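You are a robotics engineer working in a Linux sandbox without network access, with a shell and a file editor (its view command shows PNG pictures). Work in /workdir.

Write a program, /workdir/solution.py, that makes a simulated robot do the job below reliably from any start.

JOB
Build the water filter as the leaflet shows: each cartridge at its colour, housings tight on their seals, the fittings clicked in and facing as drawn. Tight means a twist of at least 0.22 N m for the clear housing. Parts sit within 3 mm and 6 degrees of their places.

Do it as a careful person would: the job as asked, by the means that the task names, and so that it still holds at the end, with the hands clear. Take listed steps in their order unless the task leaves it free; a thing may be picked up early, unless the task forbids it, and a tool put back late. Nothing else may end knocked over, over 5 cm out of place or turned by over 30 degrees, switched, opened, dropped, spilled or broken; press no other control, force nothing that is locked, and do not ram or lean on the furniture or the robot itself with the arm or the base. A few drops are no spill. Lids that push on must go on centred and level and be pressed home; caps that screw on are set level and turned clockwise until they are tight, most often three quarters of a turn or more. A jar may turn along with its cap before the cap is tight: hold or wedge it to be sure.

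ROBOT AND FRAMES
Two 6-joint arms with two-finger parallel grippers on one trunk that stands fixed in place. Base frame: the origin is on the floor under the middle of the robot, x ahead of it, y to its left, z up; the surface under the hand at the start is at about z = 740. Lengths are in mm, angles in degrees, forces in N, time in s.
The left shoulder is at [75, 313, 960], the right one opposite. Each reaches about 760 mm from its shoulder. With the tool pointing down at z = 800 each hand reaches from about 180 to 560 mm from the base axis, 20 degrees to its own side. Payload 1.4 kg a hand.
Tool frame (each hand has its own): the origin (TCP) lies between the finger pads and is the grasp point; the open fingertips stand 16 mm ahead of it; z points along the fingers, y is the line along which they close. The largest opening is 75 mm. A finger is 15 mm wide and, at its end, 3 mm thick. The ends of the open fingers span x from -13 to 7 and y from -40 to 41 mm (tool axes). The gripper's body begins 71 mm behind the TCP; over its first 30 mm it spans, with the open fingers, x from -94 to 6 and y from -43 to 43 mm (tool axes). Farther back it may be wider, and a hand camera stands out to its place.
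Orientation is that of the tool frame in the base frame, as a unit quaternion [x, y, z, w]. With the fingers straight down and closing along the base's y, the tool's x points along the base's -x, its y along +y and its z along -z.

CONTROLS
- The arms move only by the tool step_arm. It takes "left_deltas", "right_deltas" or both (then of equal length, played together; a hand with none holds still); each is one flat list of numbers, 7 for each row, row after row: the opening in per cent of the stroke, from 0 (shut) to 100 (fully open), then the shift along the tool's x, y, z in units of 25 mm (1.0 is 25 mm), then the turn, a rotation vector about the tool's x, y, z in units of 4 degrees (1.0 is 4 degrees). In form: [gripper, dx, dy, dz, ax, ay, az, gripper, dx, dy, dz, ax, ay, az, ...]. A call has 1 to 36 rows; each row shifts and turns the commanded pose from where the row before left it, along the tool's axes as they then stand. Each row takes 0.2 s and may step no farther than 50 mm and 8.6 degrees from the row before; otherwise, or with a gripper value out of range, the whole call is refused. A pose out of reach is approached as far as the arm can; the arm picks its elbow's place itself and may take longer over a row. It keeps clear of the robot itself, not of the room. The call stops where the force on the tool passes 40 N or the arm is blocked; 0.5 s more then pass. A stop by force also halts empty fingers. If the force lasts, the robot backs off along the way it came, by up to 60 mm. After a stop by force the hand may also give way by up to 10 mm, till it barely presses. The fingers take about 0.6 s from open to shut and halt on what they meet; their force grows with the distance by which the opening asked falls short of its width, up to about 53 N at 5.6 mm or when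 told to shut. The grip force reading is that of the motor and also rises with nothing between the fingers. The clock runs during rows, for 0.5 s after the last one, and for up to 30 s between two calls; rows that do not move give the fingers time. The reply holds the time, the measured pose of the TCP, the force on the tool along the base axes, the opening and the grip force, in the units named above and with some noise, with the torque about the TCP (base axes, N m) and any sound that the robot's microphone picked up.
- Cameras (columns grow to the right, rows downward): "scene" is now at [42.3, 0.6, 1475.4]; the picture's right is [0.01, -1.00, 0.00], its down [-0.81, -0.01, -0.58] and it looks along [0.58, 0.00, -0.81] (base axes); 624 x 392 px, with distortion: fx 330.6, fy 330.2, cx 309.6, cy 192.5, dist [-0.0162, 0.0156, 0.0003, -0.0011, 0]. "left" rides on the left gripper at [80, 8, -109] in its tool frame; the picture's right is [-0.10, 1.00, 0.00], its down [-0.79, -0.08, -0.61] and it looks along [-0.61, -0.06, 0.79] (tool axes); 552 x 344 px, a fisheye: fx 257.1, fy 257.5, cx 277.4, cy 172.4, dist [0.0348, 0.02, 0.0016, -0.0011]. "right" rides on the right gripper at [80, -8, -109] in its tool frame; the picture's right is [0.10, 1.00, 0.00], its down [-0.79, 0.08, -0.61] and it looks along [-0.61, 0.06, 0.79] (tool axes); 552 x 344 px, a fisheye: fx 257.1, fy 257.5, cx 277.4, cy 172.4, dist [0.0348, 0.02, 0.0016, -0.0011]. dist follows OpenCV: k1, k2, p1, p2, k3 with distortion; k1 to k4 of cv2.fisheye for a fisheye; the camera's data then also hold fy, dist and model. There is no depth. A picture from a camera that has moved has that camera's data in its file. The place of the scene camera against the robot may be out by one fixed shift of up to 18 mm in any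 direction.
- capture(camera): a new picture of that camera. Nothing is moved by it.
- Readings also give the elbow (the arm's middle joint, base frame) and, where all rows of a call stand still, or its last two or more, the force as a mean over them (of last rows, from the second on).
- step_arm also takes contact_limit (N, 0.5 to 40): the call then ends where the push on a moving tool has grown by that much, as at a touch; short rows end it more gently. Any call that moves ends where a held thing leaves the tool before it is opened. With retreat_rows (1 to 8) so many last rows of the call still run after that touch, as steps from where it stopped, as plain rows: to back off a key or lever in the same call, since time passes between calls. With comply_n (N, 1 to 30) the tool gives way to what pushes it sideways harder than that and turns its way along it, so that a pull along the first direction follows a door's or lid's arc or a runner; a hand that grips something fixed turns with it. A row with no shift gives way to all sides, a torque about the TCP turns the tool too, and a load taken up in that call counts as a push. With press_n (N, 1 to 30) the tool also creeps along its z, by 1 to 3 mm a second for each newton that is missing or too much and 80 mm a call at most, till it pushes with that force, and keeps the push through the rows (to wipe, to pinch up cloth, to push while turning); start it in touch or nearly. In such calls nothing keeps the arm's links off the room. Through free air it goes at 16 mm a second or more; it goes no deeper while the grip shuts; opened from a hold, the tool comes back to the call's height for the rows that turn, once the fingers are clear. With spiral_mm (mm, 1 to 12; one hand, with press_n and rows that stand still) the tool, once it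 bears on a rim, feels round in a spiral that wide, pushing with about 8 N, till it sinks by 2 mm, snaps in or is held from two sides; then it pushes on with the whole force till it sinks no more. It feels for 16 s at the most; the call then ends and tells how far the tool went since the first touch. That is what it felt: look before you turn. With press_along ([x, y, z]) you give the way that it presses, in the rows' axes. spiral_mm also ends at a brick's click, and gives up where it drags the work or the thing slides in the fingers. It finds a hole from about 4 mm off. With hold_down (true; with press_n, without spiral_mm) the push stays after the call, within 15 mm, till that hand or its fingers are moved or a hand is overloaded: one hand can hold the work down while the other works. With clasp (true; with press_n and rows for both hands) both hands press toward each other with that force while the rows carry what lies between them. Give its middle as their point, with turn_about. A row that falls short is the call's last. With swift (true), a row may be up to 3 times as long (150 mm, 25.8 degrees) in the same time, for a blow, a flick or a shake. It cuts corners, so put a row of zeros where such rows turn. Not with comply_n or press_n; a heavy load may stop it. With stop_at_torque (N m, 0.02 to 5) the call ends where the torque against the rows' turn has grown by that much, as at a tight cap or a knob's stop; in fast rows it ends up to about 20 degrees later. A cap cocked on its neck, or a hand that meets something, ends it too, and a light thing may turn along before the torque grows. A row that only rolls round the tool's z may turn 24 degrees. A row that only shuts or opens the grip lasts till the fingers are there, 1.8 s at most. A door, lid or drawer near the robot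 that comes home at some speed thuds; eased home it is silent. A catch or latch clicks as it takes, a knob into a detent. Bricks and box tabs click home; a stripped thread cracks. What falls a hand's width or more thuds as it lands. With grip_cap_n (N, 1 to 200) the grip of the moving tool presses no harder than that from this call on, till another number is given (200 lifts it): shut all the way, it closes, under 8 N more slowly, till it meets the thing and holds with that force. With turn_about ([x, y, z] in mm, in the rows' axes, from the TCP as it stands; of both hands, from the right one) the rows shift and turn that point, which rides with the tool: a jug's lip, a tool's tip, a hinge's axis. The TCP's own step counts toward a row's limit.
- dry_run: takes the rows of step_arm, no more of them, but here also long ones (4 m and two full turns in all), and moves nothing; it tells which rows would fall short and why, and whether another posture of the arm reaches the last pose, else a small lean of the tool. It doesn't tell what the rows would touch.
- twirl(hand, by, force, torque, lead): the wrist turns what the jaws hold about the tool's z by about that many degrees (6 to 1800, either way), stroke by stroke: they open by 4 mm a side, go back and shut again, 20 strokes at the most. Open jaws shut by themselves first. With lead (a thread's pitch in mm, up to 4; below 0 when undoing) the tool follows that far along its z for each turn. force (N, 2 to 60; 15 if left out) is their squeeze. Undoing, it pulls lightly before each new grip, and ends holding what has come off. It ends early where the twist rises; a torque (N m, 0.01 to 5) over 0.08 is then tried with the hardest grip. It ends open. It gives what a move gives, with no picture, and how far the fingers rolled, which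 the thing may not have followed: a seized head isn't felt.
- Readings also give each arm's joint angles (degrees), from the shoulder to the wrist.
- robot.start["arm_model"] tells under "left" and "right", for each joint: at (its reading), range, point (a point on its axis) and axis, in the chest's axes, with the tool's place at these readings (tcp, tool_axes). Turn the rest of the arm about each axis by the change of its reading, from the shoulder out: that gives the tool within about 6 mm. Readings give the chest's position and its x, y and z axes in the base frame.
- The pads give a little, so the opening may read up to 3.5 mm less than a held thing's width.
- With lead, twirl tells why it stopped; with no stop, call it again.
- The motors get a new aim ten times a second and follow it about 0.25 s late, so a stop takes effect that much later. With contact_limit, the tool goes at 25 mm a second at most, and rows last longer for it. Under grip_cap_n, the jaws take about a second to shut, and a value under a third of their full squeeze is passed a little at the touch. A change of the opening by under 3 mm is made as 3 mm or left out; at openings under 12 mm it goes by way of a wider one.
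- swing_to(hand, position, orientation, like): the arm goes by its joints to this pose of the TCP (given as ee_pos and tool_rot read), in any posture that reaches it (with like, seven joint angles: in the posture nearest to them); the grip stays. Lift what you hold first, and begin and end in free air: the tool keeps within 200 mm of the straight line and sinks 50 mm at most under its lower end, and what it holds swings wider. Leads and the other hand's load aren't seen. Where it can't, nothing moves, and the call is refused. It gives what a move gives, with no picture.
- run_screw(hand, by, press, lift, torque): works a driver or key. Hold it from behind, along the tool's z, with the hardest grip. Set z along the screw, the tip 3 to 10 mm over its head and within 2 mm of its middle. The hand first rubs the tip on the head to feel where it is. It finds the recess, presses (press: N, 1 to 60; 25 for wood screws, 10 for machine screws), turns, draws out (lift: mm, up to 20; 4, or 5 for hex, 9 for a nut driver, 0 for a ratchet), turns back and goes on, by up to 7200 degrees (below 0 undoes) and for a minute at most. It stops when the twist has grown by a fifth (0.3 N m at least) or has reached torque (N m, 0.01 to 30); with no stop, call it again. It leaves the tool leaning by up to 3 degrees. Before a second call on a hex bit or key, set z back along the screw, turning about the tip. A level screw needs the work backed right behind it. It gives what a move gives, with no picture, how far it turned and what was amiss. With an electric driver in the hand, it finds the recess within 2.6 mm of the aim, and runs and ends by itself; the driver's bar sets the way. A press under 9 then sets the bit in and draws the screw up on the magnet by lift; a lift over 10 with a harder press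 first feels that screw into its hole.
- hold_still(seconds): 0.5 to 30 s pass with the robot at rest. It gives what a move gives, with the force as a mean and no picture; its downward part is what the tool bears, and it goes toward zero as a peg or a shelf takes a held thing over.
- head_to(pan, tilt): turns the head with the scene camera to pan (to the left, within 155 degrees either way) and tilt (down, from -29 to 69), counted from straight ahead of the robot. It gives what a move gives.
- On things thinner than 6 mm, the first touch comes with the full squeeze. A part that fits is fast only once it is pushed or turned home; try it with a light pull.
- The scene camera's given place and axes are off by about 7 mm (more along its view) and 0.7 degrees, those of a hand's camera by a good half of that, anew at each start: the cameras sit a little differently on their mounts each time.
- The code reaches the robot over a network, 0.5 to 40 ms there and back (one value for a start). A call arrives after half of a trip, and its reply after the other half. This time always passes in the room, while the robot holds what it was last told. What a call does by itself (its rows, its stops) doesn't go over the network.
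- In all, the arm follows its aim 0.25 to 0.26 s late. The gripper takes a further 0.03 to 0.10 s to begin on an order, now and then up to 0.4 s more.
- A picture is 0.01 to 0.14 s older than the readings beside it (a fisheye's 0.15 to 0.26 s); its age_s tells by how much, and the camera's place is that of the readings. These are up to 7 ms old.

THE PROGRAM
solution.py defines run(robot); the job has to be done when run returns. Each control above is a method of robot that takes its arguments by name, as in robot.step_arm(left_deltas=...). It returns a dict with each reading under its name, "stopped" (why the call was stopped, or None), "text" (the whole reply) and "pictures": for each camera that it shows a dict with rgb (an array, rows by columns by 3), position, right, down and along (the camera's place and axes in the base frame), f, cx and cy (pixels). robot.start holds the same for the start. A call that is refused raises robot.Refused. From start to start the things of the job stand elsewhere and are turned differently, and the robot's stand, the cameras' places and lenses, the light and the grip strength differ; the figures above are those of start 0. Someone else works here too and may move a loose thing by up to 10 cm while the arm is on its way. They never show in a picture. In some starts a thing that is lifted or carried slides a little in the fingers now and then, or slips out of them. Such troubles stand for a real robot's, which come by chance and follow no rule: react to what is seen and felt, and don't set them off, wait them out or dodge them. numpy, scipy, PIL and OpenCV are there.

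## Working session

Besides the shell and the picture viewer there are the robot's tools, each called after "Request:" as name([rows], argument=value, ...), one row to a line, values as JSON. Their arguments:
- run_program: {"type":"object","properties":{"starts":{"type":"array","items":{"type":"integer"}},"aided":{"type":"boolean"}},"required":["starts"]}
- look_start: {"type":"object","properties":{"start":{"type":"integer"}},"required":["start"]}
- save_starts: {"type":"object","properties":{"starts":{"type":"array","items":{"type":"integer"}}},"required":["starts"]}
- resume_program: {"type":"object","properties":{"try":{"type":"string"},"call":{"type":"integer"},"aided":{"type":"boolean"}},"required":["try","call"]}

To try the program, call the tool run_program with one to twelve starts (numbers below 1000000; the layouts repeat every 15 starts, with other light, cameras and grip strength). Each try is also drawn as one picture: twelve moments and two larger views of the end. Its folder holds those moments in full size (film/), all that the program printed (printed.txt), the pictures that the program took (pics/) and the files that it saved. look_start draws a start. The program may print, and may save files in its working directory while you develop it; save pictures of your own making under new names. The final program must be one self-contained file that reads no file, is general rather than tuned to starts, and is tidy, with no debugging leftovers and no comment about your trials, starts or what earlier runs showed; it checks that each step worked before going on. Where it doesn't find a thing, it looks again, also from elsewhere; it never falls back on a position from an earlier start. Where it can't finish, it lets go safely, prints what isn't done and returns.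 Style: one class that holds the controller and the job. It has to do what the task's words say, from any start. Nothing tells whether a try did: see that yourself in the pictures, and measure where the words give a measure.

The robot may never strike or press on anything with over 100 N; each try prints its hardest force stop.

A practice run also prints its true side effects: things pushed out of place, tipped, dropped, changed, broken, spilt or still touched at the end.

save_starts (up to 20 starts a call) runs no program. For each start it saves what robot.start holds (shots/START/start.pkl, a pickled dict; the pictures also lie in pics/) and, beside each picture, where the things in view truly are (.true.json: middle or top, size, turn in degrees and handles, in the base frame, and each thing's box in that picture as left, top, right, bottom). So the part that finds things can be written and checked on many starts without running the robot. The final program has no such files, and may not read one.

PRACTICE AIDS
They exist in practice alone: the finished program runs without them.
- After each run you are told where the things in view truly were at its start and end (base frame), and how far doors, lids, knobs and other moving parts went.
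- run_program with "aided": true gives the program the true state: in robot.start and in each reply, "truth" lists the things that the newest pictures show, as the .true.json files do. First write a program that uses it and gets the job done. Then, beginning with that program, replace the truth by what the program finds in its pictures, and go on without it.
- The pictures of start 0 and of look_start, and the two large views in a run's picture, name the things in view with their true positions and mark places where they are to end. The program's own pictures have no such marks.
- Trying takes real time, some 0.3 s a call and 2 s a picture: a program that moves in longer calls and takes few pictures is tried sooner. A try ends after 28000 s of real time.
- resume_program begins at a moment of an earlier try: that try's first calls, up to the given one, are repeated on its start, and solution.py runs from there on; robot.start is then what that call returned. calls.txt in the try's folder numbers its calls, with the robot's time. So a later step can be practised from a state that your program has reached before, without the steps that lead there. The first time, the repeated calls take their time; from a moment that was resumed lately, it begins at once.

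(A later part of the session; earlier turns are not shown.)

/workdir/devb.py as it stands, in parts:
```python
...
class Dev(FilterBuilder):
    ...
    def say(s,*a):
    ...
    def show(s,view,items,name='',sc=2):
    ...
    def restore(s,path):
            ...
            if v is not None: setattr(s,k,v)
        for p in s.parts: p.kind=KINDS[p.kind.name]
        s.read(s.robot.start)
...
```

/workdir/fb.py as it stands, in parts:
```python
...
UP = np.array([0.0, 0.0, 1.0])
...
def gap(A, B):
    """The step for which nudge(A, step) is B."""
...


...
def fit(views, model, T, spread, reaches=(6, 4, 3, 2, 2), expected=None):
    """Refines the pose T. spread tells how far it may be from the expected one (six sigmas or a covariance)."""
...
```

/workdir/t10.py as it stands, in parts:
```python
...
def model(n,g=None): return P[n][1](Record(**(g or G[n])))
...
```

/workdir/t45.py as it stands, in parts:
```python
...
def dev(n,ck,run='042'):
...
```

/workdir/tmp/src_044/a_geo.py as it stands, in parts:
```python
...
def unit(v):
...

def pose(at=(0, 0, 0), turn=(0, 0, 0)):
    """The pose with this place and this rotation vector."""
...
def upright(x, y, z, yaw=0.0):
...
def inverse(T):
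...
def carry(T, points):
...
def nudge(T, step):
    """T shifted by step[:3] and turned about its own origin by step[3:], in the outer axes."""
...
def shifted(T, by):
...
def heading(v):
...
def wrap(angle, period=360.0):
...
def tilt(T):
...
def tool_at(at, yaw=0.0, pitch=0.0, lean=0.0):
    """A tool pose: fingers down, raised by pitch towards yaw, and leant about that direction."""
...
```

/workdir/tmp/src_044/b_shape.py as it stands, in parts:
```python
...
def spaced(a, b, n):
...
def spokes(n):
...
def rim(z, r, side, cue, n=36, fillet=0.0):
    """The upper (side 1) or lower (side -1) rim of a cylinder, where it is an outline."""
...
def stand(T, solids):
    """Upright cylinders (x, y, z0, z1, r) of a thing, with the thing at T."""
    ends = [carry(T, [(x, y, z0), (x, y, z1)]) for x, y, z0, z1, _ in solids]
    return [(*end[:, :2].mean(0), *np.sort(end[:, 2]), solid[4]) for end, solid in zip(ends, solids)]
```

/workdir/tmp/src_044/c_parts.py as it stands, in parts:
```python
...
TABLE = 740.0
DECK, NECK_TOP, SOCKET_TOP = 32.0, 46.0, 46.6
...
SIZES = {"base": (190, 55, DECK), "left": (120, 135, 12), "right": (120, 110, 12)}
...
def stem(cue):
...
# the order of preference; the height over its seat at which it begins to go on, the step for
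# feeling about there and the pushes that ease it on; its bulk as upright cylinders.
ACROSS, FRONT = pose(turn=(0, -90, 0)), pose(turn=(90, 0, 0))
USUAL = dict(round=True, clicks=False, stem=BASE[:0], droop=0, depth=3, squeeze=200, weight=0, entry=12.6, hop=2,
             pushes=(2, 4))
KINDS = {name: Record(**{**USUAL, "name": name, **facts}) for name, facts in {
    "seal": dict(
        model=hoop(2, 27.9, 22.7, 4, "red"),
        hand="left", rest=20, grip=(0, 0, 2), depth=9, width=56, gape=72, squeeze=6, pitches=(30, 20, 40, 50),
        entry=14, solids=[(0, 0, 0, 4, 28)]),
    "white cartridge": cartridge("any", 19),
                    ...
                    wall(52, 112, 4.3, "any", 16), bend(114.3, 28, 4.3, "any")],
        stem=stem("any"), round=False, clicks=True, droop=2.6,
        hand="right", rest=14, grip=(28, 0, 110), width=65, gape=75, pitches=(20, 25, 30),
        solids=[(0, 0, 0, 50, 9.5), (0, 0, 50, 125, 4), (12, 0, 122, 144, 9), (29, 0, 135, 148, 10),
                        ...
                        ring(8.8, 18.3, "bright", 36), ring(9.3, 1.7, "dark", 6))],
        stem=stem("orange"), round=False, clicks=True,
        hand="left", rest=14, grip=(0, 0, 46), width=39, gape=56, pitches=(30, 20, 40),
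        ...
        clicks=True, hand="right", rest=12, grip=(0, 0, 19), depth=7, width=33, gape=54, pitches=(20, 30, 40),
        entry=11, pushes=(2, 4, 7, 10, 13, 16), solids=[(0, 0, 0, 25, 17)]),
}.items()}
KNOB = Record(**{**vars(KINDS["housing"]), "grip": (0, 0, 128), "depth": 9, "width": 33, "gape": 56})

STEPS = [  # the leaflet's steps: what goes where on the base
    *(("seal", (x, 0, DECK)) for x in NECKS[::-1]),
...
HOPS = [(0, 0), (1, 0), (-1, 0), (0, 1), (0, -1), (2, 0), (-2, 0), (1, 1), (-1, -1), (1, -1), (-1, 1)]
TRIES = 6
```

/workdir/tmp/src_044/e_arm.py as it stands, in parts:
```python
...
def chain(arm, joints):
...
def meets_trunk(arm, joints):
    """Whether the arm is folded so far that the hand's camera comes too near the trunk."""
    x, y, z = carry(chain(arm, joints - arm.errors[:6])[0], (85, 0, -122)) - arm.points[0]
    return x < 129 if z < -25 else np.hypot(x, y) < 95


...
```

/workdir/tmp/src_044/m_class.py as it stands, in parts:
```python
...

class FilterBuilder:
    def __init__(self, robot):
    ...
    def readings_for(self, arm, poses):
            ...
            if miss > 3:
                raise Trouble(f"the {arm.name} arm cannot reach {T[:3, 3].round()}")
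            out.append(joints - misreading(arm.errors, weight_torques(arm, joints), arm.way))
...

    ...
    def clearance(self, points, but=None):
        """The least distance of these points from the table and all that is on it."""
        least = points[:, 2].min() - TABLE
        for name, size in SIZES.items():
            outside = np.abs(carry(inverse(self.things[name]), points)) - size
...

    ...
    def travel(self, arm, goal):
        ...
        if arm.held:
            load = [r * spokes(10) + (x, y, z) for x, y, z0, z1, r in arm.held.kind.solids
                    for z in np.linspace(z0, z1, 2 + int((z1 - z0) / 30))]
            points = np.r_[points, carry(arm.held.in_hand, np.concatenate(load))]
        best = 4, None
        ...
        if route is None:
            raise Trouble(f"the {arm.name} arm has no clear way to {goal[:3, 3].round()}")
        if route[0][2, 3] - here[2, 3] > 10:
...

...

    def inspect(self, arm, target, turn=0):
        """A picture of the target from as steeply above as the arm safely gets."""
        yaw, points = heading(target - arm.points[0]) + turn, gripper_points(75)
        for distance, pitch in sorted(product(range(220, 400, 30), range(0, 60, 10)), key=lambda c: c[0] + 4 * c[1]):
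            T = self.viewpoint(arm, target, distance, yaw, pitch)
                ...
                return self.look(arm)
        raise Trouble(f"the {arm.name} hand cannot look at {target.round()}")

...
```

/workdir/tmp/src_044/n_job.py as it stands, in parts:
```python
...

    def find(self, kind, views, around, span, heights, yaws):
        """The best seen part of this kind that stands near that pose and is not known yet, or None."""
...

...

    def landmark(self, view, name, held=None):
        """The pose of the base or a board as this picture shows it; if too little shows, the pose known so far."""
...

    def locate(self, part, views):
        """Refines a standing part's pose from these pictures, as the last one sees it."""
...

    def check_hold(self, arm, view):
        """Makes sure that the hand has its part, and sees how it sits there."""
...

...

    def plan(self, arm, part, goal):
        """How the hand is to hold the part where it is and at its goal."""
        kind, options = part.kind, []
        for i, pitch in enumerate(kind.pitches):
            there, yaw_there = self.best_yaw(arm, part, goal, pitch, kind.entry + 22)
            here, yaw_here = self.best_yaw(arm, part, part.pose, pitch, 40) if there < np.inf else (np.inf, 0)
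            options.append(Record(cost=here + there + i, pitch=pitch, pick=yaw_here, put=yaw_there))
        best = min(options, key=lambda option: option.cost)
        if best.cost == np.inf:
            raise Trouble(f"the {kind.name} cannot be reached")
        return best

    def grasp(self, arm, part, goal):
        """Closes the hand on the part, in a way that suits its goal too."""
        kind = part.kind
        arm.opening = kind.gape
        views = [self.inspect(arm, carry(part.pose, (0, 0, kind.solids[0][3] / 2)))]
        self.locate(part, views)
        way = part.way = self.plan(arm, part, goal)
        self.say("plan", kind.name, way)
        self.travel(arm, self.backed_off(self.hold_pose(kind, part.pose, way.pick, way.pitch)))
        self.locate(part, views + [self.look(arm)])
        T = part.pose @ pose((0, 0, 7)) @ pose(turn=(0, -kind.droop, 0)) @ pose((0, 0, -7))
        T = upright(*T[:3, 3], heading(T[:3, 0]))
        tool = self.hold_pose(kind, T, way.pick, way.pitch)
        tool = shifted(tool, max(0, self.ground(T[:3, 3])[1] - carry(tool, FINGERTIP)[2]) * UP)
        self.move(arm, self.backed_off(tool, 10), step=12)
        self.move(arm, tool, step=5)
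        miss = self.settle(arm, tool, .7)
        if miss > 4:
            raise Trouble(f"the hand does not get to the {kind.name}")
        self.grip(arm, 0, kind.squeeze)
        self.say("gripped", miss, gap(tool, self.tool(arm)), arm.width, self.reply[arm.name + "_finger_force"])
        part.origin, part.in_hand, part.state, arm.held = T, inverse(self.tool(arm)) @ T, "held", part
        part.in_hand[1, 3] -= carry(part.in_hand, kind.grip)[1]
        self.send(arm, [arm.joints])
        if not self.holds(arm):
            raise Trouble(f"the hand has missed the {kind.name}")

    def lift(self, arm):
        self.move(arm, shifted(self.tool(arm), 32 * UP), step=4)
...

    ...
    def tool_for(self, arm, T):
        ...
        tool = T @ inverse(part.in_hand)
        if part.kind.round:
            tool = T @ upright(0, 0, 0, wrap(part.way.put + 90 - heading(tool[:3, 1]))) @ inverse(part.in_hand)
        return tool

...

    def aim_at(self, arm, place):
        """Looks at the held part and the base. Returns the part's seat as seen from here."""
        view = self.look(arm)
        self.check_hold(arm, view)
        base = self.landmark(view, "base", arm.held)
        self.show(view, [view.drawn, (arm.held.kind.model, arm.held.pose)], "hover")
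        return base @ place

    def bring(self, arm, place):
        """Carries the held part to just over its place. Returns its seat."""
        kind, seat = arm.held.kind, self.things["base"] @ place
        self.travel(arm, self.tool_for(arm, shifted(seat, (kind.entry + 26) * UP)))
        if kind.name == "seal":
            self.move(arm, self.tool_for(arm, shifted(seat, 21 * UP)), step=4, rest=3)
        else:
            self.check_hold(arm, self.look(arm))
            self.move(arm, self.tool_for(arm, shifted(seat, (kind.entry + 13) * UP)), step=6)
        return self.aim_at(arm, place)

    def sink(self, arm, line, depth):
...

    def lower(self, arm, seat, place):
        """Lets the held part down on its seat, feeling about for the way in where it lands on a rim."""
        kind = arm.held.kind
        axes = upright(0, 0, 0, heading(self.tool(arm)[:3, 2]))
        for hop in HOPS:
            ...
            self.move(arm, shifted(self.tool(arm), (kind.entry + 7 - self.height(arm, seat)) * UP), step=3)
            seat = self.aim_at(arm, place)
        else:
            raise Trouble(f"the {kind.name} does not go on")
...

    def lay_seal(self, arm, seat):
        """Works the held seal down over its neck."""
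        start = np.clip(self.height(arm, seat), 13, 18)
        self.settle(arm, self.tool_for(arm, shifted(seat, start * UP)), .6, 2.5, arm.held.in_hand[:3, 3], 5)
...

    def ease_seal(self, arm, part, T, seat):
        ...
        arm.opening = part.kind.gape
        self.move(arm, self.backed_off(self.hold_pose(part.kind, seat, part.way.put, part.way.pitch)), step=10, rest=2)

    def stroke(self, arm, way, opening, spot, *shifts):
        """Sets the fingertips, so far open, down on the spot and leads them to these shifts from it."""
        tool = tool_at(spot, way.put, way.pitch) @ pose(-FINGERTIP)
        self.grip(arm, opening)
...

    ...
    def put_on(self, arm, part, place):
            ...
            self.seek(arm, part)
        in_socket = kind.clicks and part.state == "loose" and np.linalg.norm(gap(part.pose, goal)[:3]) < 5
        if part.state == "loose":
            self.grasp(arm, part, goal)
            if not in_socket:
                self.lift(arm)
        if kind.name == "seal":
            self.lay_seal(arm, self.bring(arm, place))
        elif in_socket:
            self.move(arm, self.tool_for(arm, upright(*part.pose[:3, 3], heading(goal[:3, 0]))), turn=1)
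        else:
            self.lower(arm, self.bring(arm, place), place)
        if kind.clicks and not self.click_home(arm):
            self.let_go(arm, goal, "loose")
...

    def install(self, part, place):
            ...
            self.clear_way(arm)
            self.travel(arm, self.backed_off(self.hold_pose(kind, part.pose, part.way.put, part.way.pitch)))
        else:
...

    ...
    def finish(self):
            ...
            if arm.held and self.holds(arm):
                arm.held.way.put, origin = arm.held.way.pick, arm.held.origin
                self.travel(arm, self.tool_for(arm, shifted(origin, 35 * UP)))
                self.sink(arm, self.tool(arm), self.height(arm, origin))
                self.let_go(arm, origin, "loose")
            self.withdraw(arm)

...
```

View /workdir/tmp/w.png

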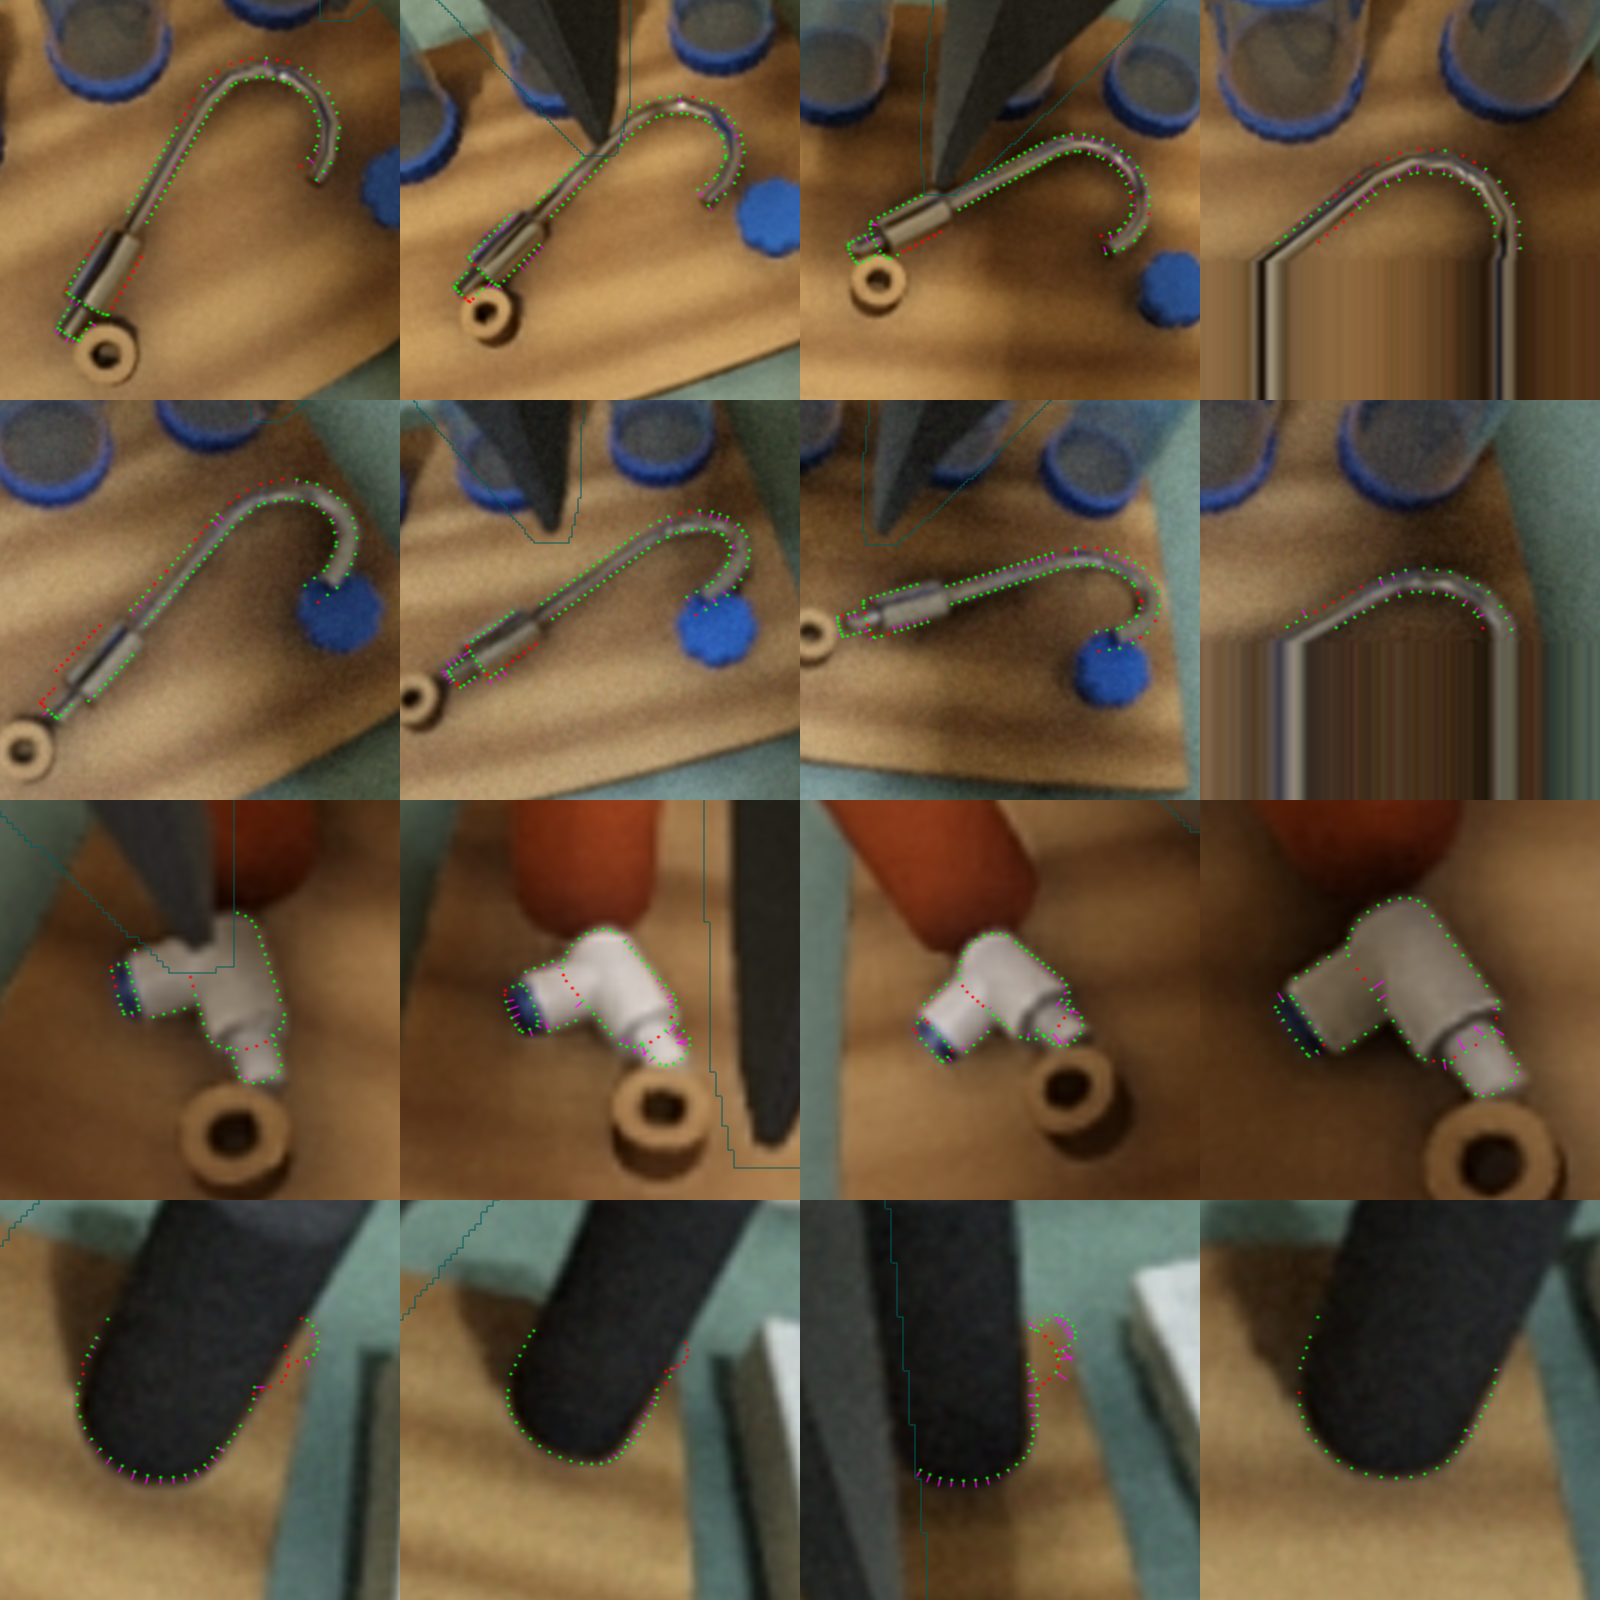

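```bash
cd /workdir && python - <<'E'
def sub(p,*pairs):
    s=open(p).read()
    for a,b in pairs:
        assert s.count(a)==1,(p,a,s.count(a)); s=s.replace(a,b)
    open(p,'w').write(s)
sub('src/c_parts.py',
("""# feeling about there and the pushes that ease it on; its bulk as upright cylinders.""",
 """# feeling about there and the pushes that ease it on; its bulk as upright cylinders; the angles
# about its x axis at which it may lie after a fall."""),
("""             pushes=(2, 4))""","""             pushes=(2, 4), rolls=(-90,))"""),
("""        entry=14, solids=[(0, 0, 0, 4, 28)]),""","""        entry=14, solids=[(0, 0, 0, 4, 28)], rolls=(-14,)),"""),
("""stem=stem("any"), round=False, clicks=True, droop=2.6,""","""stem=stem("any"), round=False, clicks=True, rolls=(-90, 90), droop=2.6,"""),
("""stem=stem("any"), round=False, clicks=True,
""","""stem=stem("any"), round=False, clicks=True, rolls=(-90, 90),
"""),
("""stem=stem("orange"), round=False, clicks=True,""","""stem=stem("orange"), round=False, clicks=True, rolls=(-90, 90),"""),
("""solids=[(0, 0, 0, 25, 17)]),""","""solids=[(0, 0, 0, 25, 17)], rolls=(-67, 180)),"""),
('"grip": (0, 0, 128)','"grip": (0, 0, 129.5)'),
("""TRIES = 6
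""","""TRIES = 8
HOLDER_TOP, HALF_ROOM = 26.0, 595.0
FREE_SPOTS = [(300, 80), (345, 110), (280, 0), (280, 150)]    # on the table before the base, for the left hand


def middle(kind):
    return kind.model[:, :3].mean(0)


def fallen(T):
    return tilt(T) > 8


def standing(kind, T):
    \"\"\"The pose of a standing part once it is set straight in its holder.\"\"\"
    T = T @ pose((0, 0, 7), (0, -kind.droop, 0)) @ pose((0, 0, -7))
    return upright(*T[:3, 3], heading(T[:3, 0]))


def lying(kind, x, y, ground, yaw, roll):
    \"\"\"The pose of a part that lies on the ground with its middle over x, y.\"\"\"
    _, _, _, length, radius = kind.solids[0]
    tipped = pose(turn=(roll, 0, 0))
    return upright(x, y, ground + np.abs(tipped[2, 1:3]) @ (radius, length / 2), yaw) @ tipped @ pose(-middle(kind))


def bulk(kind):
    \"\"\"Points on a part's surface.\"\"\"
    return np.concatenate([r * spokes(10) + (x, y, z) for x, y, z0, z1, r in kind.solids
                           for z in np.linspace(z0, z1, 2 + int((z1 - z0) / 30))])


def leeway(kind, T, shift, rise, tip, turn):
    \"\"\"The covariance of a part's pose, from the sigmas of its shifts and of its turns about its middle.\"\"\"
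    if not fallen(T):
        return np.array([shift, shift, rise, .5, .5, .01 if kind.round else turn])
    play = lever(T[:3, 3] - carry(T, middle(kind))) * (shift, shift, rise, tip, tip, turn)
    return play @ play.T
"""))
sub('src/b_shape.py',
("""    \"\"\"Upright cylinders (x, y, z0, z1, r) of a thing, with the thing at T.\"\"\"
    ends = [carry(T, [(x, y, z0), (x, y, z1)]) for x, y, z0, z1, _ in solids]
    return [(*end[:, :2].mean(0), *np.sort(end[:, 2]), solid[4]) for end, solid in zip(ends, solids)]""",
"""    \"\"\"Upright cylinders (x, y, z0, z1, r) that stand for those of a thing at T.\"\"\"
    out = []
    for x, y, z0, z1, r in solids:
        ends = carry(T, [(x, y, z0), (x, y, z1)])
        if tilt(T) < 45:
            out.append((*ends[:, :2].mean(0), *np.sort(ends[:, 2]), r))
        else:
            out += [(x, y, z - r, z + r, r) for x, y, z in spaced(*ends, 1 + int((z1 - z0) / r / 2))]
    return out"""))
sub('src/e_arm.py',
("""    \"\"\"Whether the arm is folded so far that the hand's camera comes too near the trunk.\"\"\"
    x, y, z = carry(chain(arm, joints - arm.errors[:6])[0], (85, 0, -122)) - arm.points[0]
    return x < 129 if z < -25 else np.hypot(x, y) < 95""",
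"""    \"\"\"Whether the arm is folded so far that the hand or its camera comes too near the trunk.\"\"\"
    ends = carry(chain(arm, joints - arm.errors[:6])[0], [(85, 0, -122), (-85, 0, -80)]) - arm.points[0]
    return any(x < 129 if z < -25 else np.hypot(x, y) < 95 for x, y, z in ends)"""))
sub('src/m_class.py',
("""        \"\"\"The least distance of these points from the table and all that is on it.\"\"\"
        least = points[:, 2].min() - TABLE
""","""        \"\"\"The least distance of these points from the side walls, the table and all that is on it.\"\"\"
        least = min(points[:, 2].min() - TABLE, HALF_ROOM - np.abs(points[:, 1] - self.things["base"][1, 3]).max())
"""),
("""            load = [r * spokes(10) + (x, y, z) for x, y, z0, z1, r in arm.held.kind.solids
                    for z in np.linspace(z0, z1, 2 + int((z1 - z0) / 30))]
            points = np.r_[points, carry(arm.held.in_hand, np.concatenate(load))]""",
"""            points = np.r_[points, carry(arm.held.in_hand, bulk(arm.held.kind))]"""),
("def inspect(self, arm, target, turn=0):","def inspect(self, arm, target, turn=0, nearest=220):"),
("range(220, 400, 30), range(0, 60, 10))","range(nearest, 400, 30), range(0, 60, 10))"))
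s=open('src/n_job.py').read()
def cut(a,b,new):
    global s
    i=s.index(a); j=s.index(b,i); s=s[:i]+new+s[j:]
cut("    def find(self","    def landmark(self",'''    def find(self, kind, views, poses, span, doubted=()):
        """The best seen part of this kind that is not known yet and lies like one of these poses, or None."""
        guesses = [T for view in views[-3:] for T in scan(view, kind.model, poses, span, 2.5, min(6 + 2 * len(poses), 40))]
        fits = [fit(views, kind.model, T, leeway(kind, T, 4, 2 + 2 * fallen(T), 5, 8), (4, 3, 2, 2)) for T in guesses]

        def merit(found):
            doubts = sum(np.linalg.norm(carry(found.pose, middle(kind)) - spot) < 12 for spot in doubted)
            return found.hits * found.share / (1 + doubts)

        for found in sorted(fits, key=merit, reverse=True):
            centre = carry(found.pose, middle(kind))
            taken = any(np.linalg.norm(carry(part.pose, middle(part.kind))[:2] - centre[:2]) < 15
                        for part in self.parts if part.state == "loose" or part.state == "set" and part.kind is kind)
            if found.share < .35 or found.count < 40 or taken:
                continue
            if "cartridge" not in kind.name or self.colour_of(views, found.pose) in kind.name:
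                self.say("found", kind.name, found.share, found.count, centre, tilt(found.pose))
                return found.pose
        return None

    def take_stock(self, views):
        """Finds each step's part on its board; one that does not show there counts as lost."""
        self.parts = []
        for name, _ in STEPS:
            kind = KINDS[name]
            board = self.things[kind.hand]
            poses = [board @ upright(0, 0, kind.rest, yaw) @ pose(turn=(0, kind.droop, 0))
                     for yaw in ((0,) if kind.round else (-15, 0, 15))]
            T = self.find(kind, views[kind.hand], poses, 170)
            part = Record(kind=kind, pose=board, state="lost", home=None, doubted=[], turned=0)
            if T is not None:
                part.pose, part.state, part.home = T, "loose", inverse(board) @ standing(kind, T)
            self.parts.append(part)

    def attitudes(self, kind, x, y):
        """The poses in which a part may have come to rest about that place."""
        ground = max(self.ground((x, y, 0))[1], TABLE + 6)
        levels = {ground, TABLE + kind.rest, TABLE + HOLDER_TOP}
        if ground > TABLE + HOLDER_TOP:
            levels = {TABLE, ground, TABLE + NECK_TOP}
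        poses = [upright(x, y, z, yaw) @ pose(turn=(0, kind.droop, 0))
                 for z in levels for yaw in range(0, 1 if kind.round else 360, 15)]
        step = 6 if np.ptp(kind.model[:, 2]) > 80 else 15
        return poses + [lying(kind, x, y, ground, yaw, roll) for roll in kind.rolls for yaw in range(0, 360, step)]

    def seek(self, arm, part):
        """Looks for a lost part around where it last was, then around its board and around the base."""
        kind, last = part.kind, part.pose[:3, 3]
        for x, y in (last[:2], self.things[arm.name][:2, 3], self.things["base"][:2, 3]):
            views, name = [], "base" if abs(y) < 200 else arm.name
            for ahead, turn in ((100, 0), (-100, -20), (0, 20)):
                with suppress(Unreachable):
                    view = self.inspect(arm, np.array([x + ahead, y, TABLE + 20]), turn * arm.side, 320)
                    view.camera = self.things[name] @ inverse(self.landmark(view, name)) @ view.camera
                    views.append(view)
            T = self.find(kind, views, self.attitudes(kind, x, y), 190, part.doubted)
            if T is not None:
                if "cartridge" in kind.name and fallen(T) and T[:2, 2] @ (carry(T, middle(kind)) - last)[:2] < 0:
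                    T = T @ pose(2 * middle(kind), (180, 0, 0))    # its ends look alike, but it falls away from its foot
                part.pose, part.state = T, "loose"
                part.doubted.append(carry(T, middle(kind)))
                return
        raise Trouble(f"the {kind.name} is not to be found")

''')
cut("    def locate(self","    def check_hold(self",'''    def lies_flat(self, part):
        """Whether the part lies on its side with nothing but the table under it."""
        return abs(tilt(part.pose) - 90) < 15 and all(self.ground(p)[0] is None for p in carry(part.pose, bulk(part.kind)))

    def locate(self, part, views):
        """Refines a loose part's pose from these pictures, as the last one sees it."""
        kind, view, flat = part.kind, views[-1], not part.kind.round and self.lies_flat(part)
        view.landmark = self.landmark(view, self.ground(part.pose[:3, 3])[0] or self.ground_near(part))
        change = view.landmark @ inverse(views[0].landmark)
        part.pose, views[0].camera = change @ part.pose, change @ views[0].camera
        if flat:
            part.pose = lying(kind, *carry(part.pose, middle(kind))[:2], TABLE, heading(part.pose[:3, 0]),
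                              90 * np.sign(part.pose[2, 1]))
        spread = leeway(kind, part.pose, 3, 1.5, .5 if flat else 4, 4)
        span, yaws = (21, (-10, -5, 0, 5, 10)) if fallen(part.pose) else (9, (0,))
        view.solids = self.solids(part)
        guess = self.search(view, kind.model, part.pose, span, 1.5, yaws, spread, 2 + len(yaws)).pose
        found = fit(views, kind.model, guess, spread, (3, 2, 2), part.pose)
        share = fit([view], kind.model, found.pose, spread, (2, 2)).share
        self.say("locate", kind.name, share, gap(part.pose, found.pose), tilt(found.pose))
        self.show(view, [(kind.model, found.pose), view.drawn], "locate")
        if share < .36:
            part.state = "lost"
            raise Trouble(f"the {kind.name} is not where it was")
        part.pose = found.pose

''')
s=s.replace("""        view.landmark = self.landmark(view, self.ground(part.pose[:3, 3])[0] or self.ground_near(part))""",
"""        view.landmark = self.landmark(view, self.fixture_near(part.pose))""")
s=s.replace('''    def landmark(self, view, name, held=None):''','''    def fixture_near(self, T):
        return min(SIZES, key=lambda name: np.max(np.abs(carry(inverse(self.things[name]), T[:3, 3])) - SIZES[name]
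                                                  - 1000 * UP))

    def landmark(self, view, name, held=None):''')
s=s.replace('''views, name = [], "base" if abs(y) < 200 else arm.name''','''views, name = [], self.fixture_near(upright(x, y, TABLE))''')
cut("    def plan(self","    def lift(self",'''    def plan(self, arm, part, goal):
        """How the hand is to hold the part where it is and at its goal, or at a stop on the way there."""
        kind, options = part.kind, []
        if not fallen(part.pose):
            T = standing(kind, part.pose)
            for i, pitch in enumerate(kind.pitches):
                there, put_yaw = self.best_yaw(arm, part, goal, pitch, kind.entry + 22)
                here, pick_yaw = self.best_yaw(arm, part, T, pitch, 40) if there < np.inf else (np.inf, 0)
                if here < np.inf:
                    hold = inverse(T) @ self.hold_pose(kind, T, pick_yaw, pitch)
                    options.append(Record(cost=here + there + i, hold=hold, pitch=pitch, yaw=put_yaw, stop=None))
        return min(options, key=lambda option: option.cost) if options else self.detour(arm, part)

    def stops(self, arm, part):
        """Where a part that the hand cannot take as it is may be put down, the most helpful first."""
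        kind, T = part.kind, part.pose
        spots = [(x, y * arm.side) for x, y in FREE_SPOTS]
        turns = sorted(range(-165, 181, 15), key=abs)
        if kind.round:
            yield from (upright(x, y, TABLE, heading((x, y) - arm.points[0, :2]) - 90 + turn)
                        for x, y in spots for turn in turns[:9])
        elif part.home is not None and (self.lies_flat(part) or not fallen(T)):
            home = self.things[arm.name] @ part.home
            off = 999 if fallen(T) else abs(wrap(heading(T[:3, 0]) - heading(home[:3, 0])))
            yield from (home @ upright(0, 0, 0, turn) for turn in turns if abs(turn) < max(off - 20, 1))
        if fallen(T):
            yield from (lying(kind, x, y, TABLE, heading((x, y) - arm.points[0, :2]) - 90 * side + turn, -90 * side)
                        for turn in turns for x, y in spots for side in [1 if kind.round or T[2, 1] < 0 else -1])

    def detour(self, arm, part):
        """A hold and a stop that bring the part nearer to standing as drawn."""
        kind = part.kind
        if kind.round:
            upward = (UP + .05 * unit(arm.points[0] - part.pose[:3, 3])) @ part.pose[:3, :3]
            part.pose = part.pose @ upright(0, 0, 0, heading(upward) + 90)
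        T = part.pose if fallen(part.pose) else standing(kind, part.pose)

        def suits(tool):
            poses = [self.backed_off(tool), tool, shifted(tool, 40 * UP)]
            return tool[2, 2] < -.45 and self.room_for(part, kind.gape, poses) > 2 and self.reaches(arm, poses, 45)

        tools = [self.off_ground(T @ tool_at(kind.grip, facing, pitch) @ pose((0, 0, -kind.depth)))
                 for facing in (90, 270) for pitch in range(-175, 181, 5)]
        tools = [tool for tool in tools if suits(tool)]
        for stop in self.stops(arm, part):
            if kind.round or fallen(stop):
                if self.clearance(carry(stop, bulk(kind)) + 12 * UP, part) < 10:
                    continue
            for here, there in sorted(((tool, stop @ inverse(T) @ tool) for tool in tools),
                                      key=lambda pair: max(pair[0][2, 2], pair[1][2, 2])):
                if suits(there) and self.reaches(arm, [shifted(nudge(here, gap(here, there) * share), 60 * UP)
                                                       for share in (0, .5, 1)]):
                    return Record(hold=inverse(T) @ here, yaw=None, stop=stop)
        raise Unreachable(f"the {kind.name} cannot be reached")

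    def off_ground(self, tool):
        """The tool's pose, raised as far as its fingertips need."""
        lowest = carry(tool, FINGER_EDGE[1:3])[:, 2].min()
        return shifted(tool, max(0, self.ground(tool[:3, 3])[1] - lowest) * UP)

    def grasp(self, arm, part, goal):
        """Closes the hand on the part, in a way that suits its goal too."""
        kind = part.kind
        arm.opening = kind.gape
        views = [self.inspect(arm, carry(part.pose, middle(kind) if fallen(part.pose) else kind.solids[0][3] / 2 * UP))]
        self.locate(part, views)
        way = part.way = self.plan(arm, part, goal)
        self.say("plan", kind.name, "lean", tilt(part.pose @ way.hold @ pose(turn=(180, 0, 0))), way.yaw,
                 way.stop is not None and (way.stop[:3, 3].round(), round(tilt(way.stop)), heading(way.stop[:3, 0]).round()))
        self.travel(arm, self.backed_off(part.pose @ way.hold))
        self.locate(part, views + [self.look(arm)])
        T = part.pose if fallen(part.pose) else standing(kind, part.pose)
        tool = self.off_ground(T @ way.hold)
        self.move(arm, self.backed_off(tool, 10), step=12)
        self.move(arm, tool, step=5)
        miss = self.settle(arm, tool, .7)
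        if miss > 4:
            raise Trouble(f"the hand does not get to the {kind.name}")
        self.grip(arm, 0, kind.squeeze)
        self.say("gripped", miss, gap(tool, self.tool(arm)), arm.width, self.reply[arm.name + "_finger_force"])
        part.origin, part.in_hand, part.state, arm.held = T, inverse(self.tool(arm)) @ T, "held", part
        part.in_hand[1, 3] -= carry(part.in_hand, kind.grip)[1]
        self.send(arm, [arm.joints])
        if not self.holds(arm):
            raise Trouble(f"the hand has missed the {kind.name}")
        part.doubted = []

''')
for a,b in [
("""        if part.kind.round:
            tool = T @ upright(0, 0, 0, wrap(part.way.put + 90""","""        if part.kind.round and part.way.yaw is not None:
            tool = T @ upright(0, 0, 0, wrap(part.way.yaw + 90"""),
('''    def aim_at(self, arm, place):
        """Looks at the held part and the base. Returns the part's seat as seen from here."""
        view = self.look(arm)
        self.check_hold(arm, view)
        base = self.landmark(view, "base", arm.held)
        self.show(view, [view.drawn, (arm.held.kind.model, arm.held.pose)], "hover")
        return base @ place

    def bring(self, arm, place):
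        """Carries the held part to just over its place. Returns its seat."""
        kind, seat = arm.held.kind, self.things["base"] @ place
        self.travel(arm, self.tool_for(arm, shifted(seat, (kind.entry + 26) * UP)))
        if kind.name == "seal":
            self.move(arm, self.tool_for(arm, shifted(seat, 21 * UP)), step=4, rest=3)
        else:
            self.check_hold(arm, self.look(arm))
            self.move(arm, self.tool_for(arm, shifted(seat, (kind.entry + 13) * UP)), step=6)
        return self.aim_at(arm, place)
''','''    def aim_at(self, arm, goal):
        """Looks at the held part and at what is under it. Returns the part's seat: its goal as seen from here."""
        view, name = self.look(arm), self.fixture_near(goal)
        self.check_hold(arm, view)
        seat = self.landmark(view, name, arm.held) @ inverse(self.things[name]) @ goal
        self.show(view, [view.drawn, (arm.held.kind.model, arm.held.pose)], "hover")
        return seat

    def bring(self, arm, goal):
        """Carries the held part to just over its goal. Returns its seat."""
        kind = arm.held.kind
        self.travel(arm, self.tool_for(arm, shifted(goal, (kind.entry + 26) * UP)))
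        if kind.name == "seal":
            self.move(arm, self.tool_for(arm, shifted(goal, 21 * UP)), step=4, rest=3)
        else:
            self.check_hold(arm, self.look(arm))
            self.move(arm, self.tool_for(arm, shifted(goal, (kind.entry + 13) * UP)), step=6)
        return self.aim_at(arm, goal)
'''),
('''    def lower(self, arm, seat, place):
        """Lets the held part down on its seat, feeling about for the way in where it lands on a rim."""
        kind = arm.held.kind
''','''    def lower(self, arm, goal):
        """Lets the held part down on its goal, feeling about for the way in where it lands on a rim."""
        kind, seat = arm.held.kind, self.bring(arm, goal)
'''),
("seat = self.aim_at(arm, place)\n        else:","seat = self.aim_at(arm, goal)\n        else:"),
('''    def lay_seal(self, arm, seat):
        """Works the held seal down over its neck."""
''','''    def put_down(self, arm, T):
        """Leaves the held part loose at T, in its holder or on a level top."""
        if arm.held.kind.round or fallen(T):
            self.travel(arm, self.tool_for(arm, shifted(T, 35 * UP)))
            self.check_hold(arm, self.look(arm))
            self.move(arm, self.tool_for(arm, shifted(T, 12 * UP)), step=6)
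            self.sink(arm, self.tool_for(arm, shifted(T, 12 * UP)), 12)
        else:
            self.lower(arm, T)
            T = T @ pose((0, 0, 7), (0, arm.held.kind.droop, 0)) @ pose((0, 0, -7))
        self.let_go(arm, T, "loose")

    def lay_seal(self, arm, goal):
        """Works the held seal down over its neck."""
        seat = self.bring(arm, goal)
'''),
("part.way.put, part.way.pitch)), step=10","part.way.yaw, part.way.pitch)), step=10"),
("tool_at(spot, way.put, way.pitch)","tool_at(spot, way.yaw, way.pitch)"),
("part.pose, part.way.put, part.way.pitch)))","part.pose, part.way.yaw, part.way.pitch)))"),
('''        in_socket = kind.clicks and part.state == "loose" and np.linalg.norm(gap(part.pose, goal)[:3]) < 5
        if part.state == "loose":
            self.grasp(arm, part, goal)
            if not in_socket:
                self.lift(arm)
        if kind.name == "seal":
            self.lay_seal(arm, self.bring(arm, place))
        elif in_socket:
            self.move(arm, self.tool_for(arm, upright(*part.pose[:3, 3], heading(goal[:3, 0]))), turn=1)
        else:
            self.lower(arm, self.bring(arm, place), place)
''','''        for _ in range(5):
            in_socket = False
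            if part.state == "loose":
                self.grasp(arm, part, goal)
                in_socket = kind.clicks and part.way.stop is None and np.linalg.norm(gap(part.pose, goal)[:3]) < 5
                if not in_socket:
                    self.lift(arm)
            if part.way.stop is None:
                break
            self.put_down(arm, part.way.stop)
        else:
            raise Trouble(f"the {kind.name} cannot be set up again")
        if kind.name == "seal":
            self.lay_seal(arm, goal)
        elif in_socket:
            self.move(arm, self.tool_for(arm, upright(*part.pose[:3, 3], heading(goal[:3, 0]))), turn=1)
        else:
            self.lower(arm, goal)
'''),
('''                arm.held.way.put, origin = arm.held.way.pick, arm.held.origin
                self.travel(arm, self.tool_for(arm, shifted(origin, 35 * UP)))
                self.sink(arm, self.tool(arm), self.height(arm, origin))
                self.let_go(arm, origin, "loose")
''','''                arm.held.way.yaw = None
                self.put_down(arm, arm.held.origin)
'''),
]:
    assert s.count(a)==1,a; s=s.replace(a,b)
open('src/n_job.py','w').write(s)
sub('src/m_class.py',
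('''class FilterBuilder:''','''class Unreachable(Trouble):
    """An arm cannot get where it would have to."""


class FilterBuilder:'''),
('raise Trouble(f"the {arm.name} arm cannot reach','raise Unreachable(f"the {arm.name} arm cannot reach'),
('raise Trouble(f"the {arm.name} arm has no clear','raise Unreachable(f"the {arm.name} arm has no clear'),
('raise Trouble(f"the {arm.name} hand cannot look','raise Unreachable(f"the {arm.name} hand cannot look'))
E
./build.sh; sed -i "s/        for p in s.parts: p.kind=KINDS\[p.kind.name\]/        for p in s.parts:\n            p.kind=KINDS[p.kind.name]; p.__dict__.setdefault('doubted',[]); p.__dict__.setdefault('turned',0)\n            if not hasattr(p,'home'): p.home=inverse(s.things[p.kind.hand])@standing(p.kind,getattr(p,'origin',p.pose))/" devb.py
cat > t58.py <<'E'
"offline: chains of detours from random lying poses"
from t45 import *
import sys,random,time
rnd=random.Random(1)
for n in map(int,sys.argv[1:]):
  for k,name in ((0,'seal'),(3,'orange cartridge'),(6,'housing'),(9,'spout'),(9,'spout'),(10,'elbow'),(10,'elbow'),(11,'wheel'),(12,'gauge'),(12,'gauge')):
    d,L=dev(n,k,'044'); part=d.next_part(name); kind=part.kind; arm=d.arms[kind.hand]; goal=d.things['base']@pose(STEPS[k][1])
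    yaw=rnd.uniform(-180,180); roll=rnd.choice(kind.rolls); x,y=part.pose[:2,3]+(rnd.uniform(-50,10),rnd.uniform(-30,30))
    part.pose=lying(kind,x,y,d.ground((x,y,0))[1],yaw,roll); out=[]; t=time.time()
    if d.clearance(carry(part.pose,bulk(kind))+(0,0,10),part)<1: print(n,name,'overlap'); continue
    try:
        for i in range(6):
            w=d.plan(arm,part,goal); lean=lambda T: round(tilt(T@w.hold@pose(turn=(180,0,0))))
            if w.stop is None: out.append(f'final p{w.pitch}'); break
            out.append(f"{lean(part.pose)}>{lean(w.stop)} t{tilt(w.stop):.0f} y{heading(w.stop[:3,0]):.0f} {carry(w.stop,middle(kind))[:2].round()}"); part.pose=w.stop
    except Trouble as why: out.append(str(why))
    print(n,name,round(yaw),roll,' | '.join(out),round(time.time()-t),flush=True)
E
(python t58.py 15 17 > tmp/a.txt 2>&1 &  python t58.py 23 21 > tmp/b.txt 2>&1; wait); cat tmp/a.txt tmp/b.txt
```

```text
15 seal -132 -14 9>5 t0 y-133 [300.  80.] | final p30 1
15 orange cartridge overlap
15 housing overlap
15 spout -179 90 0>0 t90 y132 [300. -80.] | 0>0 t90 y132 [300. -80.] | 0>0 t90 y132 [300. -80.] | 0>0 t90 y132 [300. -80.] | 0>0 t90 y132 [300. -80.] | 0>0 t90 y132 [300. -80.] 2
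15 spout 33 -90 0>0 t90 y-48 [300. -80.] | 0>0 t90 y-48 [300. -80.] | 0>0 t90 y-48 [300. -80.] | 0>0 t90 y-48 [300. -80.] | 0>0 t90 y-48 [300. -80.] | 0>0 t90 y-48 [300. -80.] 2
15 elbow -171 -90 10>10 t90 y-133 [300.  80.] | 0>0 t90 y-133 [300.  80.] | 0>0 t90 y-133 [300.  80.] | 0>0 t90 y-133 [300.  80.] | 0>0 t90 y-133 [300.  80.] | 0>0 t90 y-133 [300.  80.] 3
15 elbow -102 90 0>0 t90 y-13 [300.  80.] | 30>60 t0 y162 [480. 445.] | 0>0 t0 y-138 [478. 453.] | final p20 7
15 wheel 95 180 55>35 t90 y-11 [ 280. -150.] | 2>0 t90 y-48 [300. -80.] | 0>0 t90 y-48 [300. -80.] | 0>0 t90 y-48 [300. -80.] | 0>0 t90 y-48 [300. -80.] | 0>0 t90 y-48 [300. -80.] 4
15 gauge 64 90 0>0 t90 y47 [300.  80.] | 0>0 t90 y47 [300.  80.] | 0>0 t90 y47 [300.  80.] | 0>0 t90 y47 [300.  80.] | 0>0 t90 y47 [300.  80.] | 0>0 t90 y47 [300.  80.] 3
15 gauge -30 -90 0>0 t90 y-133 [300.  80.] | 0>0 t90 y-133 [300.  80.] | 0>0 t90 y-133 [300.  80.] | 0>0 t90 y-133 [300.  80.] | 0>0 t90 y-133 [300.  80.] | 0>0 t90 y-133 [300.  80.] 3
17 seal 130 -14 34>20 t0 y-132 [300.  80.] | final p30 1
17 orange cartridge 170 -90 30>60 t0 y168 [300.  80.] | final p40 1
17 housing -112 -90 2>0 t90 y-47 [300. -80.] | 0>0 t90 y-47 [300. -80.] | 0>0 t90 y-47 [300. -80.] | 0>0 t90 y-47 [300. -80.] | 0>0 t90 y-47 [300. -80.] | 0>0 t90 y-47 [300. -80.] 3
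17 spout 125 90 0>0 t90 y133 [300. -80.] | 0>0 t90 y133 [300. -80.] | 0>0 t90 y133 [300. -80.] | 0>0 t90 y133 [300. -80.] | 0>0 t90 y133 [300. -80.] | 0>0 t90 y133 [300. -80.] 2
17 spout -93 90 15>15 t90 y73 [300. -80.] | 0>0 t90 y133 [300. -80.] | 0>0 t90 y133 [300. -80.] | 0>0 t90 y133 [300. -80.] | 0>0 t90 y133 [300. -80.] | 0>0 t90 y133 [300. -80.] 6
17 elbow 18 90 0>0 t90 y48 [300.  80.] | 0>0 t90 y48 [300.  80.] | 0>0 t90 y48 [300.  80.] | 0>0 t90 y48 [300.  80.] | 0>0 t90 y48 [300.  80.] | 0>0 t90 y48 [300.  80.] 2
17 elbow -141 -90 5>5 t90 y-132 [300.  80.] | 0>0 t90 y-132 [300.  80.] | 0>0 t90 y-132 [300.  80.] | 0>0 t90 y-132 [300.  80.] | 0>0 t90 y-132 [300.  80.] | 0>0 t90 y-132 [300.  80.] 2
17 wheel -4 -67 32>35 t0 y-32 [300. -80.] | final p40 1
17 gauge 125 90 0>0 t90 y48 [300.  80.] | 0>0 t90 y48 [300.  80.] | 0>0 t90 y48 [300.  80.] | 0>0 t90 y48 [300.  80.] | 0>0 t90 y48 [300.  80.] | 0>0 t90 y48 [300.  80.] 3
17 gauge -98 -90 0>0 t90 y-132 [300.  80.] | 0>0 t90 y-132 [300.  80.] | 0>0 t90 y-132 [300.  80.] | 0>0 t90 y-132 [300.  80.] | 0>0 t90 y-132 [300.  80.] | 0>0 t90 y-132 [300.  80.] 3
23 seal -132 -14 9>5 t0 y-133 [300.  80.] | final p30 1
23 orange cartridge overlap
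23 housing overlap
23 spout -179 90 0>0 t90 y132 [300. -80.] | 0>0 t90 y132 [300. -80.] | 0>0 t90 y132 [300. -80.] | 0>0 t90 y132 [300. -80.] | 0>0 t90 y132 [300. -80.] | 0>0 t90 y132 [300. -80.] 2
23 spout 33 -90 0>0 t90 y-36 [280.   0.] | 15>15 t90 y-48 [300. -80.] | 15>15 t90 y-48 [300. -80.] | 15>15 t90 y-48 [300. -80.] | 15>15 t90 y-48 [300. -80.] | 15>15 t90 y-48 [300. -80.] 2
23 elbow -171 -90 10>10 t90 y-133 [300.  80.] | 0>0 t90 y-133 [300.  80.] | 0>0 t90 y-133 [300.  80.] | 0>0 t90 y-133 [300.  80.] | 0>0 t90 y-133 [300.  80.] | 0>0 t90 y-133 [300.  80.] 2
23 elbow -102 90 0>0 t90 y-13 [300.  80.] | 30>60 t0 y165 [481. 396.] | 0>0 t0 y-90 [473. 406.] | final p30 6
23 wheel 95 180 the wheel cannot be reached 1
23 gauge 64 90 0>0 t90 y47 [300.  80.] | 0>0 t90 y47 [300.  80.] | 0>0 t90 y47 [300.  80.] | 0>0 t90 y47 [300.  80.] | 0>0 t90 y47 [300.  80.] | 0>0 t90 y47 [300.  80.] 2
23 gauge -30 -90 0>0 t90 y-133 [300.  80.] | 0>0 t90 y-133 [300.  80.] | 0>0 t90 y-133 [300.  80.] | 0>0 t90 y-133 [300.  80.] | 0>0 t90 y-133 [300.  80.] | 0>0 t90 y-133 [300.  80.] 2
21 seal 130 -14 9>5 t0 y-132 [300.  80.] | final p40 1
21 orange cartridge 170 -90 30>60 t0 y168 [300.  80.] | final p45 1
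21 housing -112 -90 2>0 t90 y-48 [300. -80.] | 0>0 t90 y-48 [300. -80.] | 0>0 t90 y-48 [300. -80.] | 0>0 t90 y-48 [300. -80.] | 0>0 t90 y-48 [300. -80.] | 0>0 t90 y-48 [300. -80.] 3
21 spout 125 90 0>0 t90 y132 [300. -80.] | 0>0 t90 y132 [300. -80.] | 0>0 t90 y132 [300. -80.] | 0>0 t90 y132 [300. -80.] | 0>0 t90 y132 [300. -80.] | 0>0 t90 y132 [300. -80.] 3
21 spout -93 90 10>10 t90 y72 [300. -80.] | 0>0 t90 y132 [300. -80.] | 0>0 t90 y132 [300. -80.] | 0>0 t90 y132 [300. -80.] | 0>0 t90 y132 [300. -80.] | 0>0 t90 y132 [300. -80.] 6
21 elbow 18 90 0>0 t90 y48 [300.  80.] | 0>0 t90 y48 [300.  80.] | 0>0 t90 y48 [300.  80.] | 0>0 t90 y48 [300.  80.] | 0>0 t90 y48 [300.  80.] | 0>0 t90 y48 [300.  80.] 3
21 elbow -141 -90 5>5 t90 y-132 [300.  80.] | 0>0 t90 y-132 [300.  80.] | 0>0 t90 y-132 [300.  80.] | 0>0 t90 y-132 [300.  80.] | 0>0 t90 y-132 [300.  80.] | 0>0 t90 y-132 [300.  80.] 3
21 wheel -4 -67 32>35 t0 y-33 [300. -80.] | final p40 1
21 gauge 125 90 0>0 t90 y48 [300.  80.] | 0>0 t90 y48 [300.  80.] | 0>0 t90 y48 [300.  80.] | 0>0 t90 y48 [300.  80.] | 0>0 t90 y48 [300.  80.] | 0>0 t90 y48 [300.  80.] 3
21 gauge -98 -90 0>0 t90 y-132 [300.  80.] | 0>0 t90 y-132 [300.  80.] | 0>0 t90 y-132 [300.  80.] | 0>0 t90 y-132 [300.  80.] | 0>0 t90 y-132 [300.  80.] | 0>0 t90 y-132 [300.  80.] 3
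```

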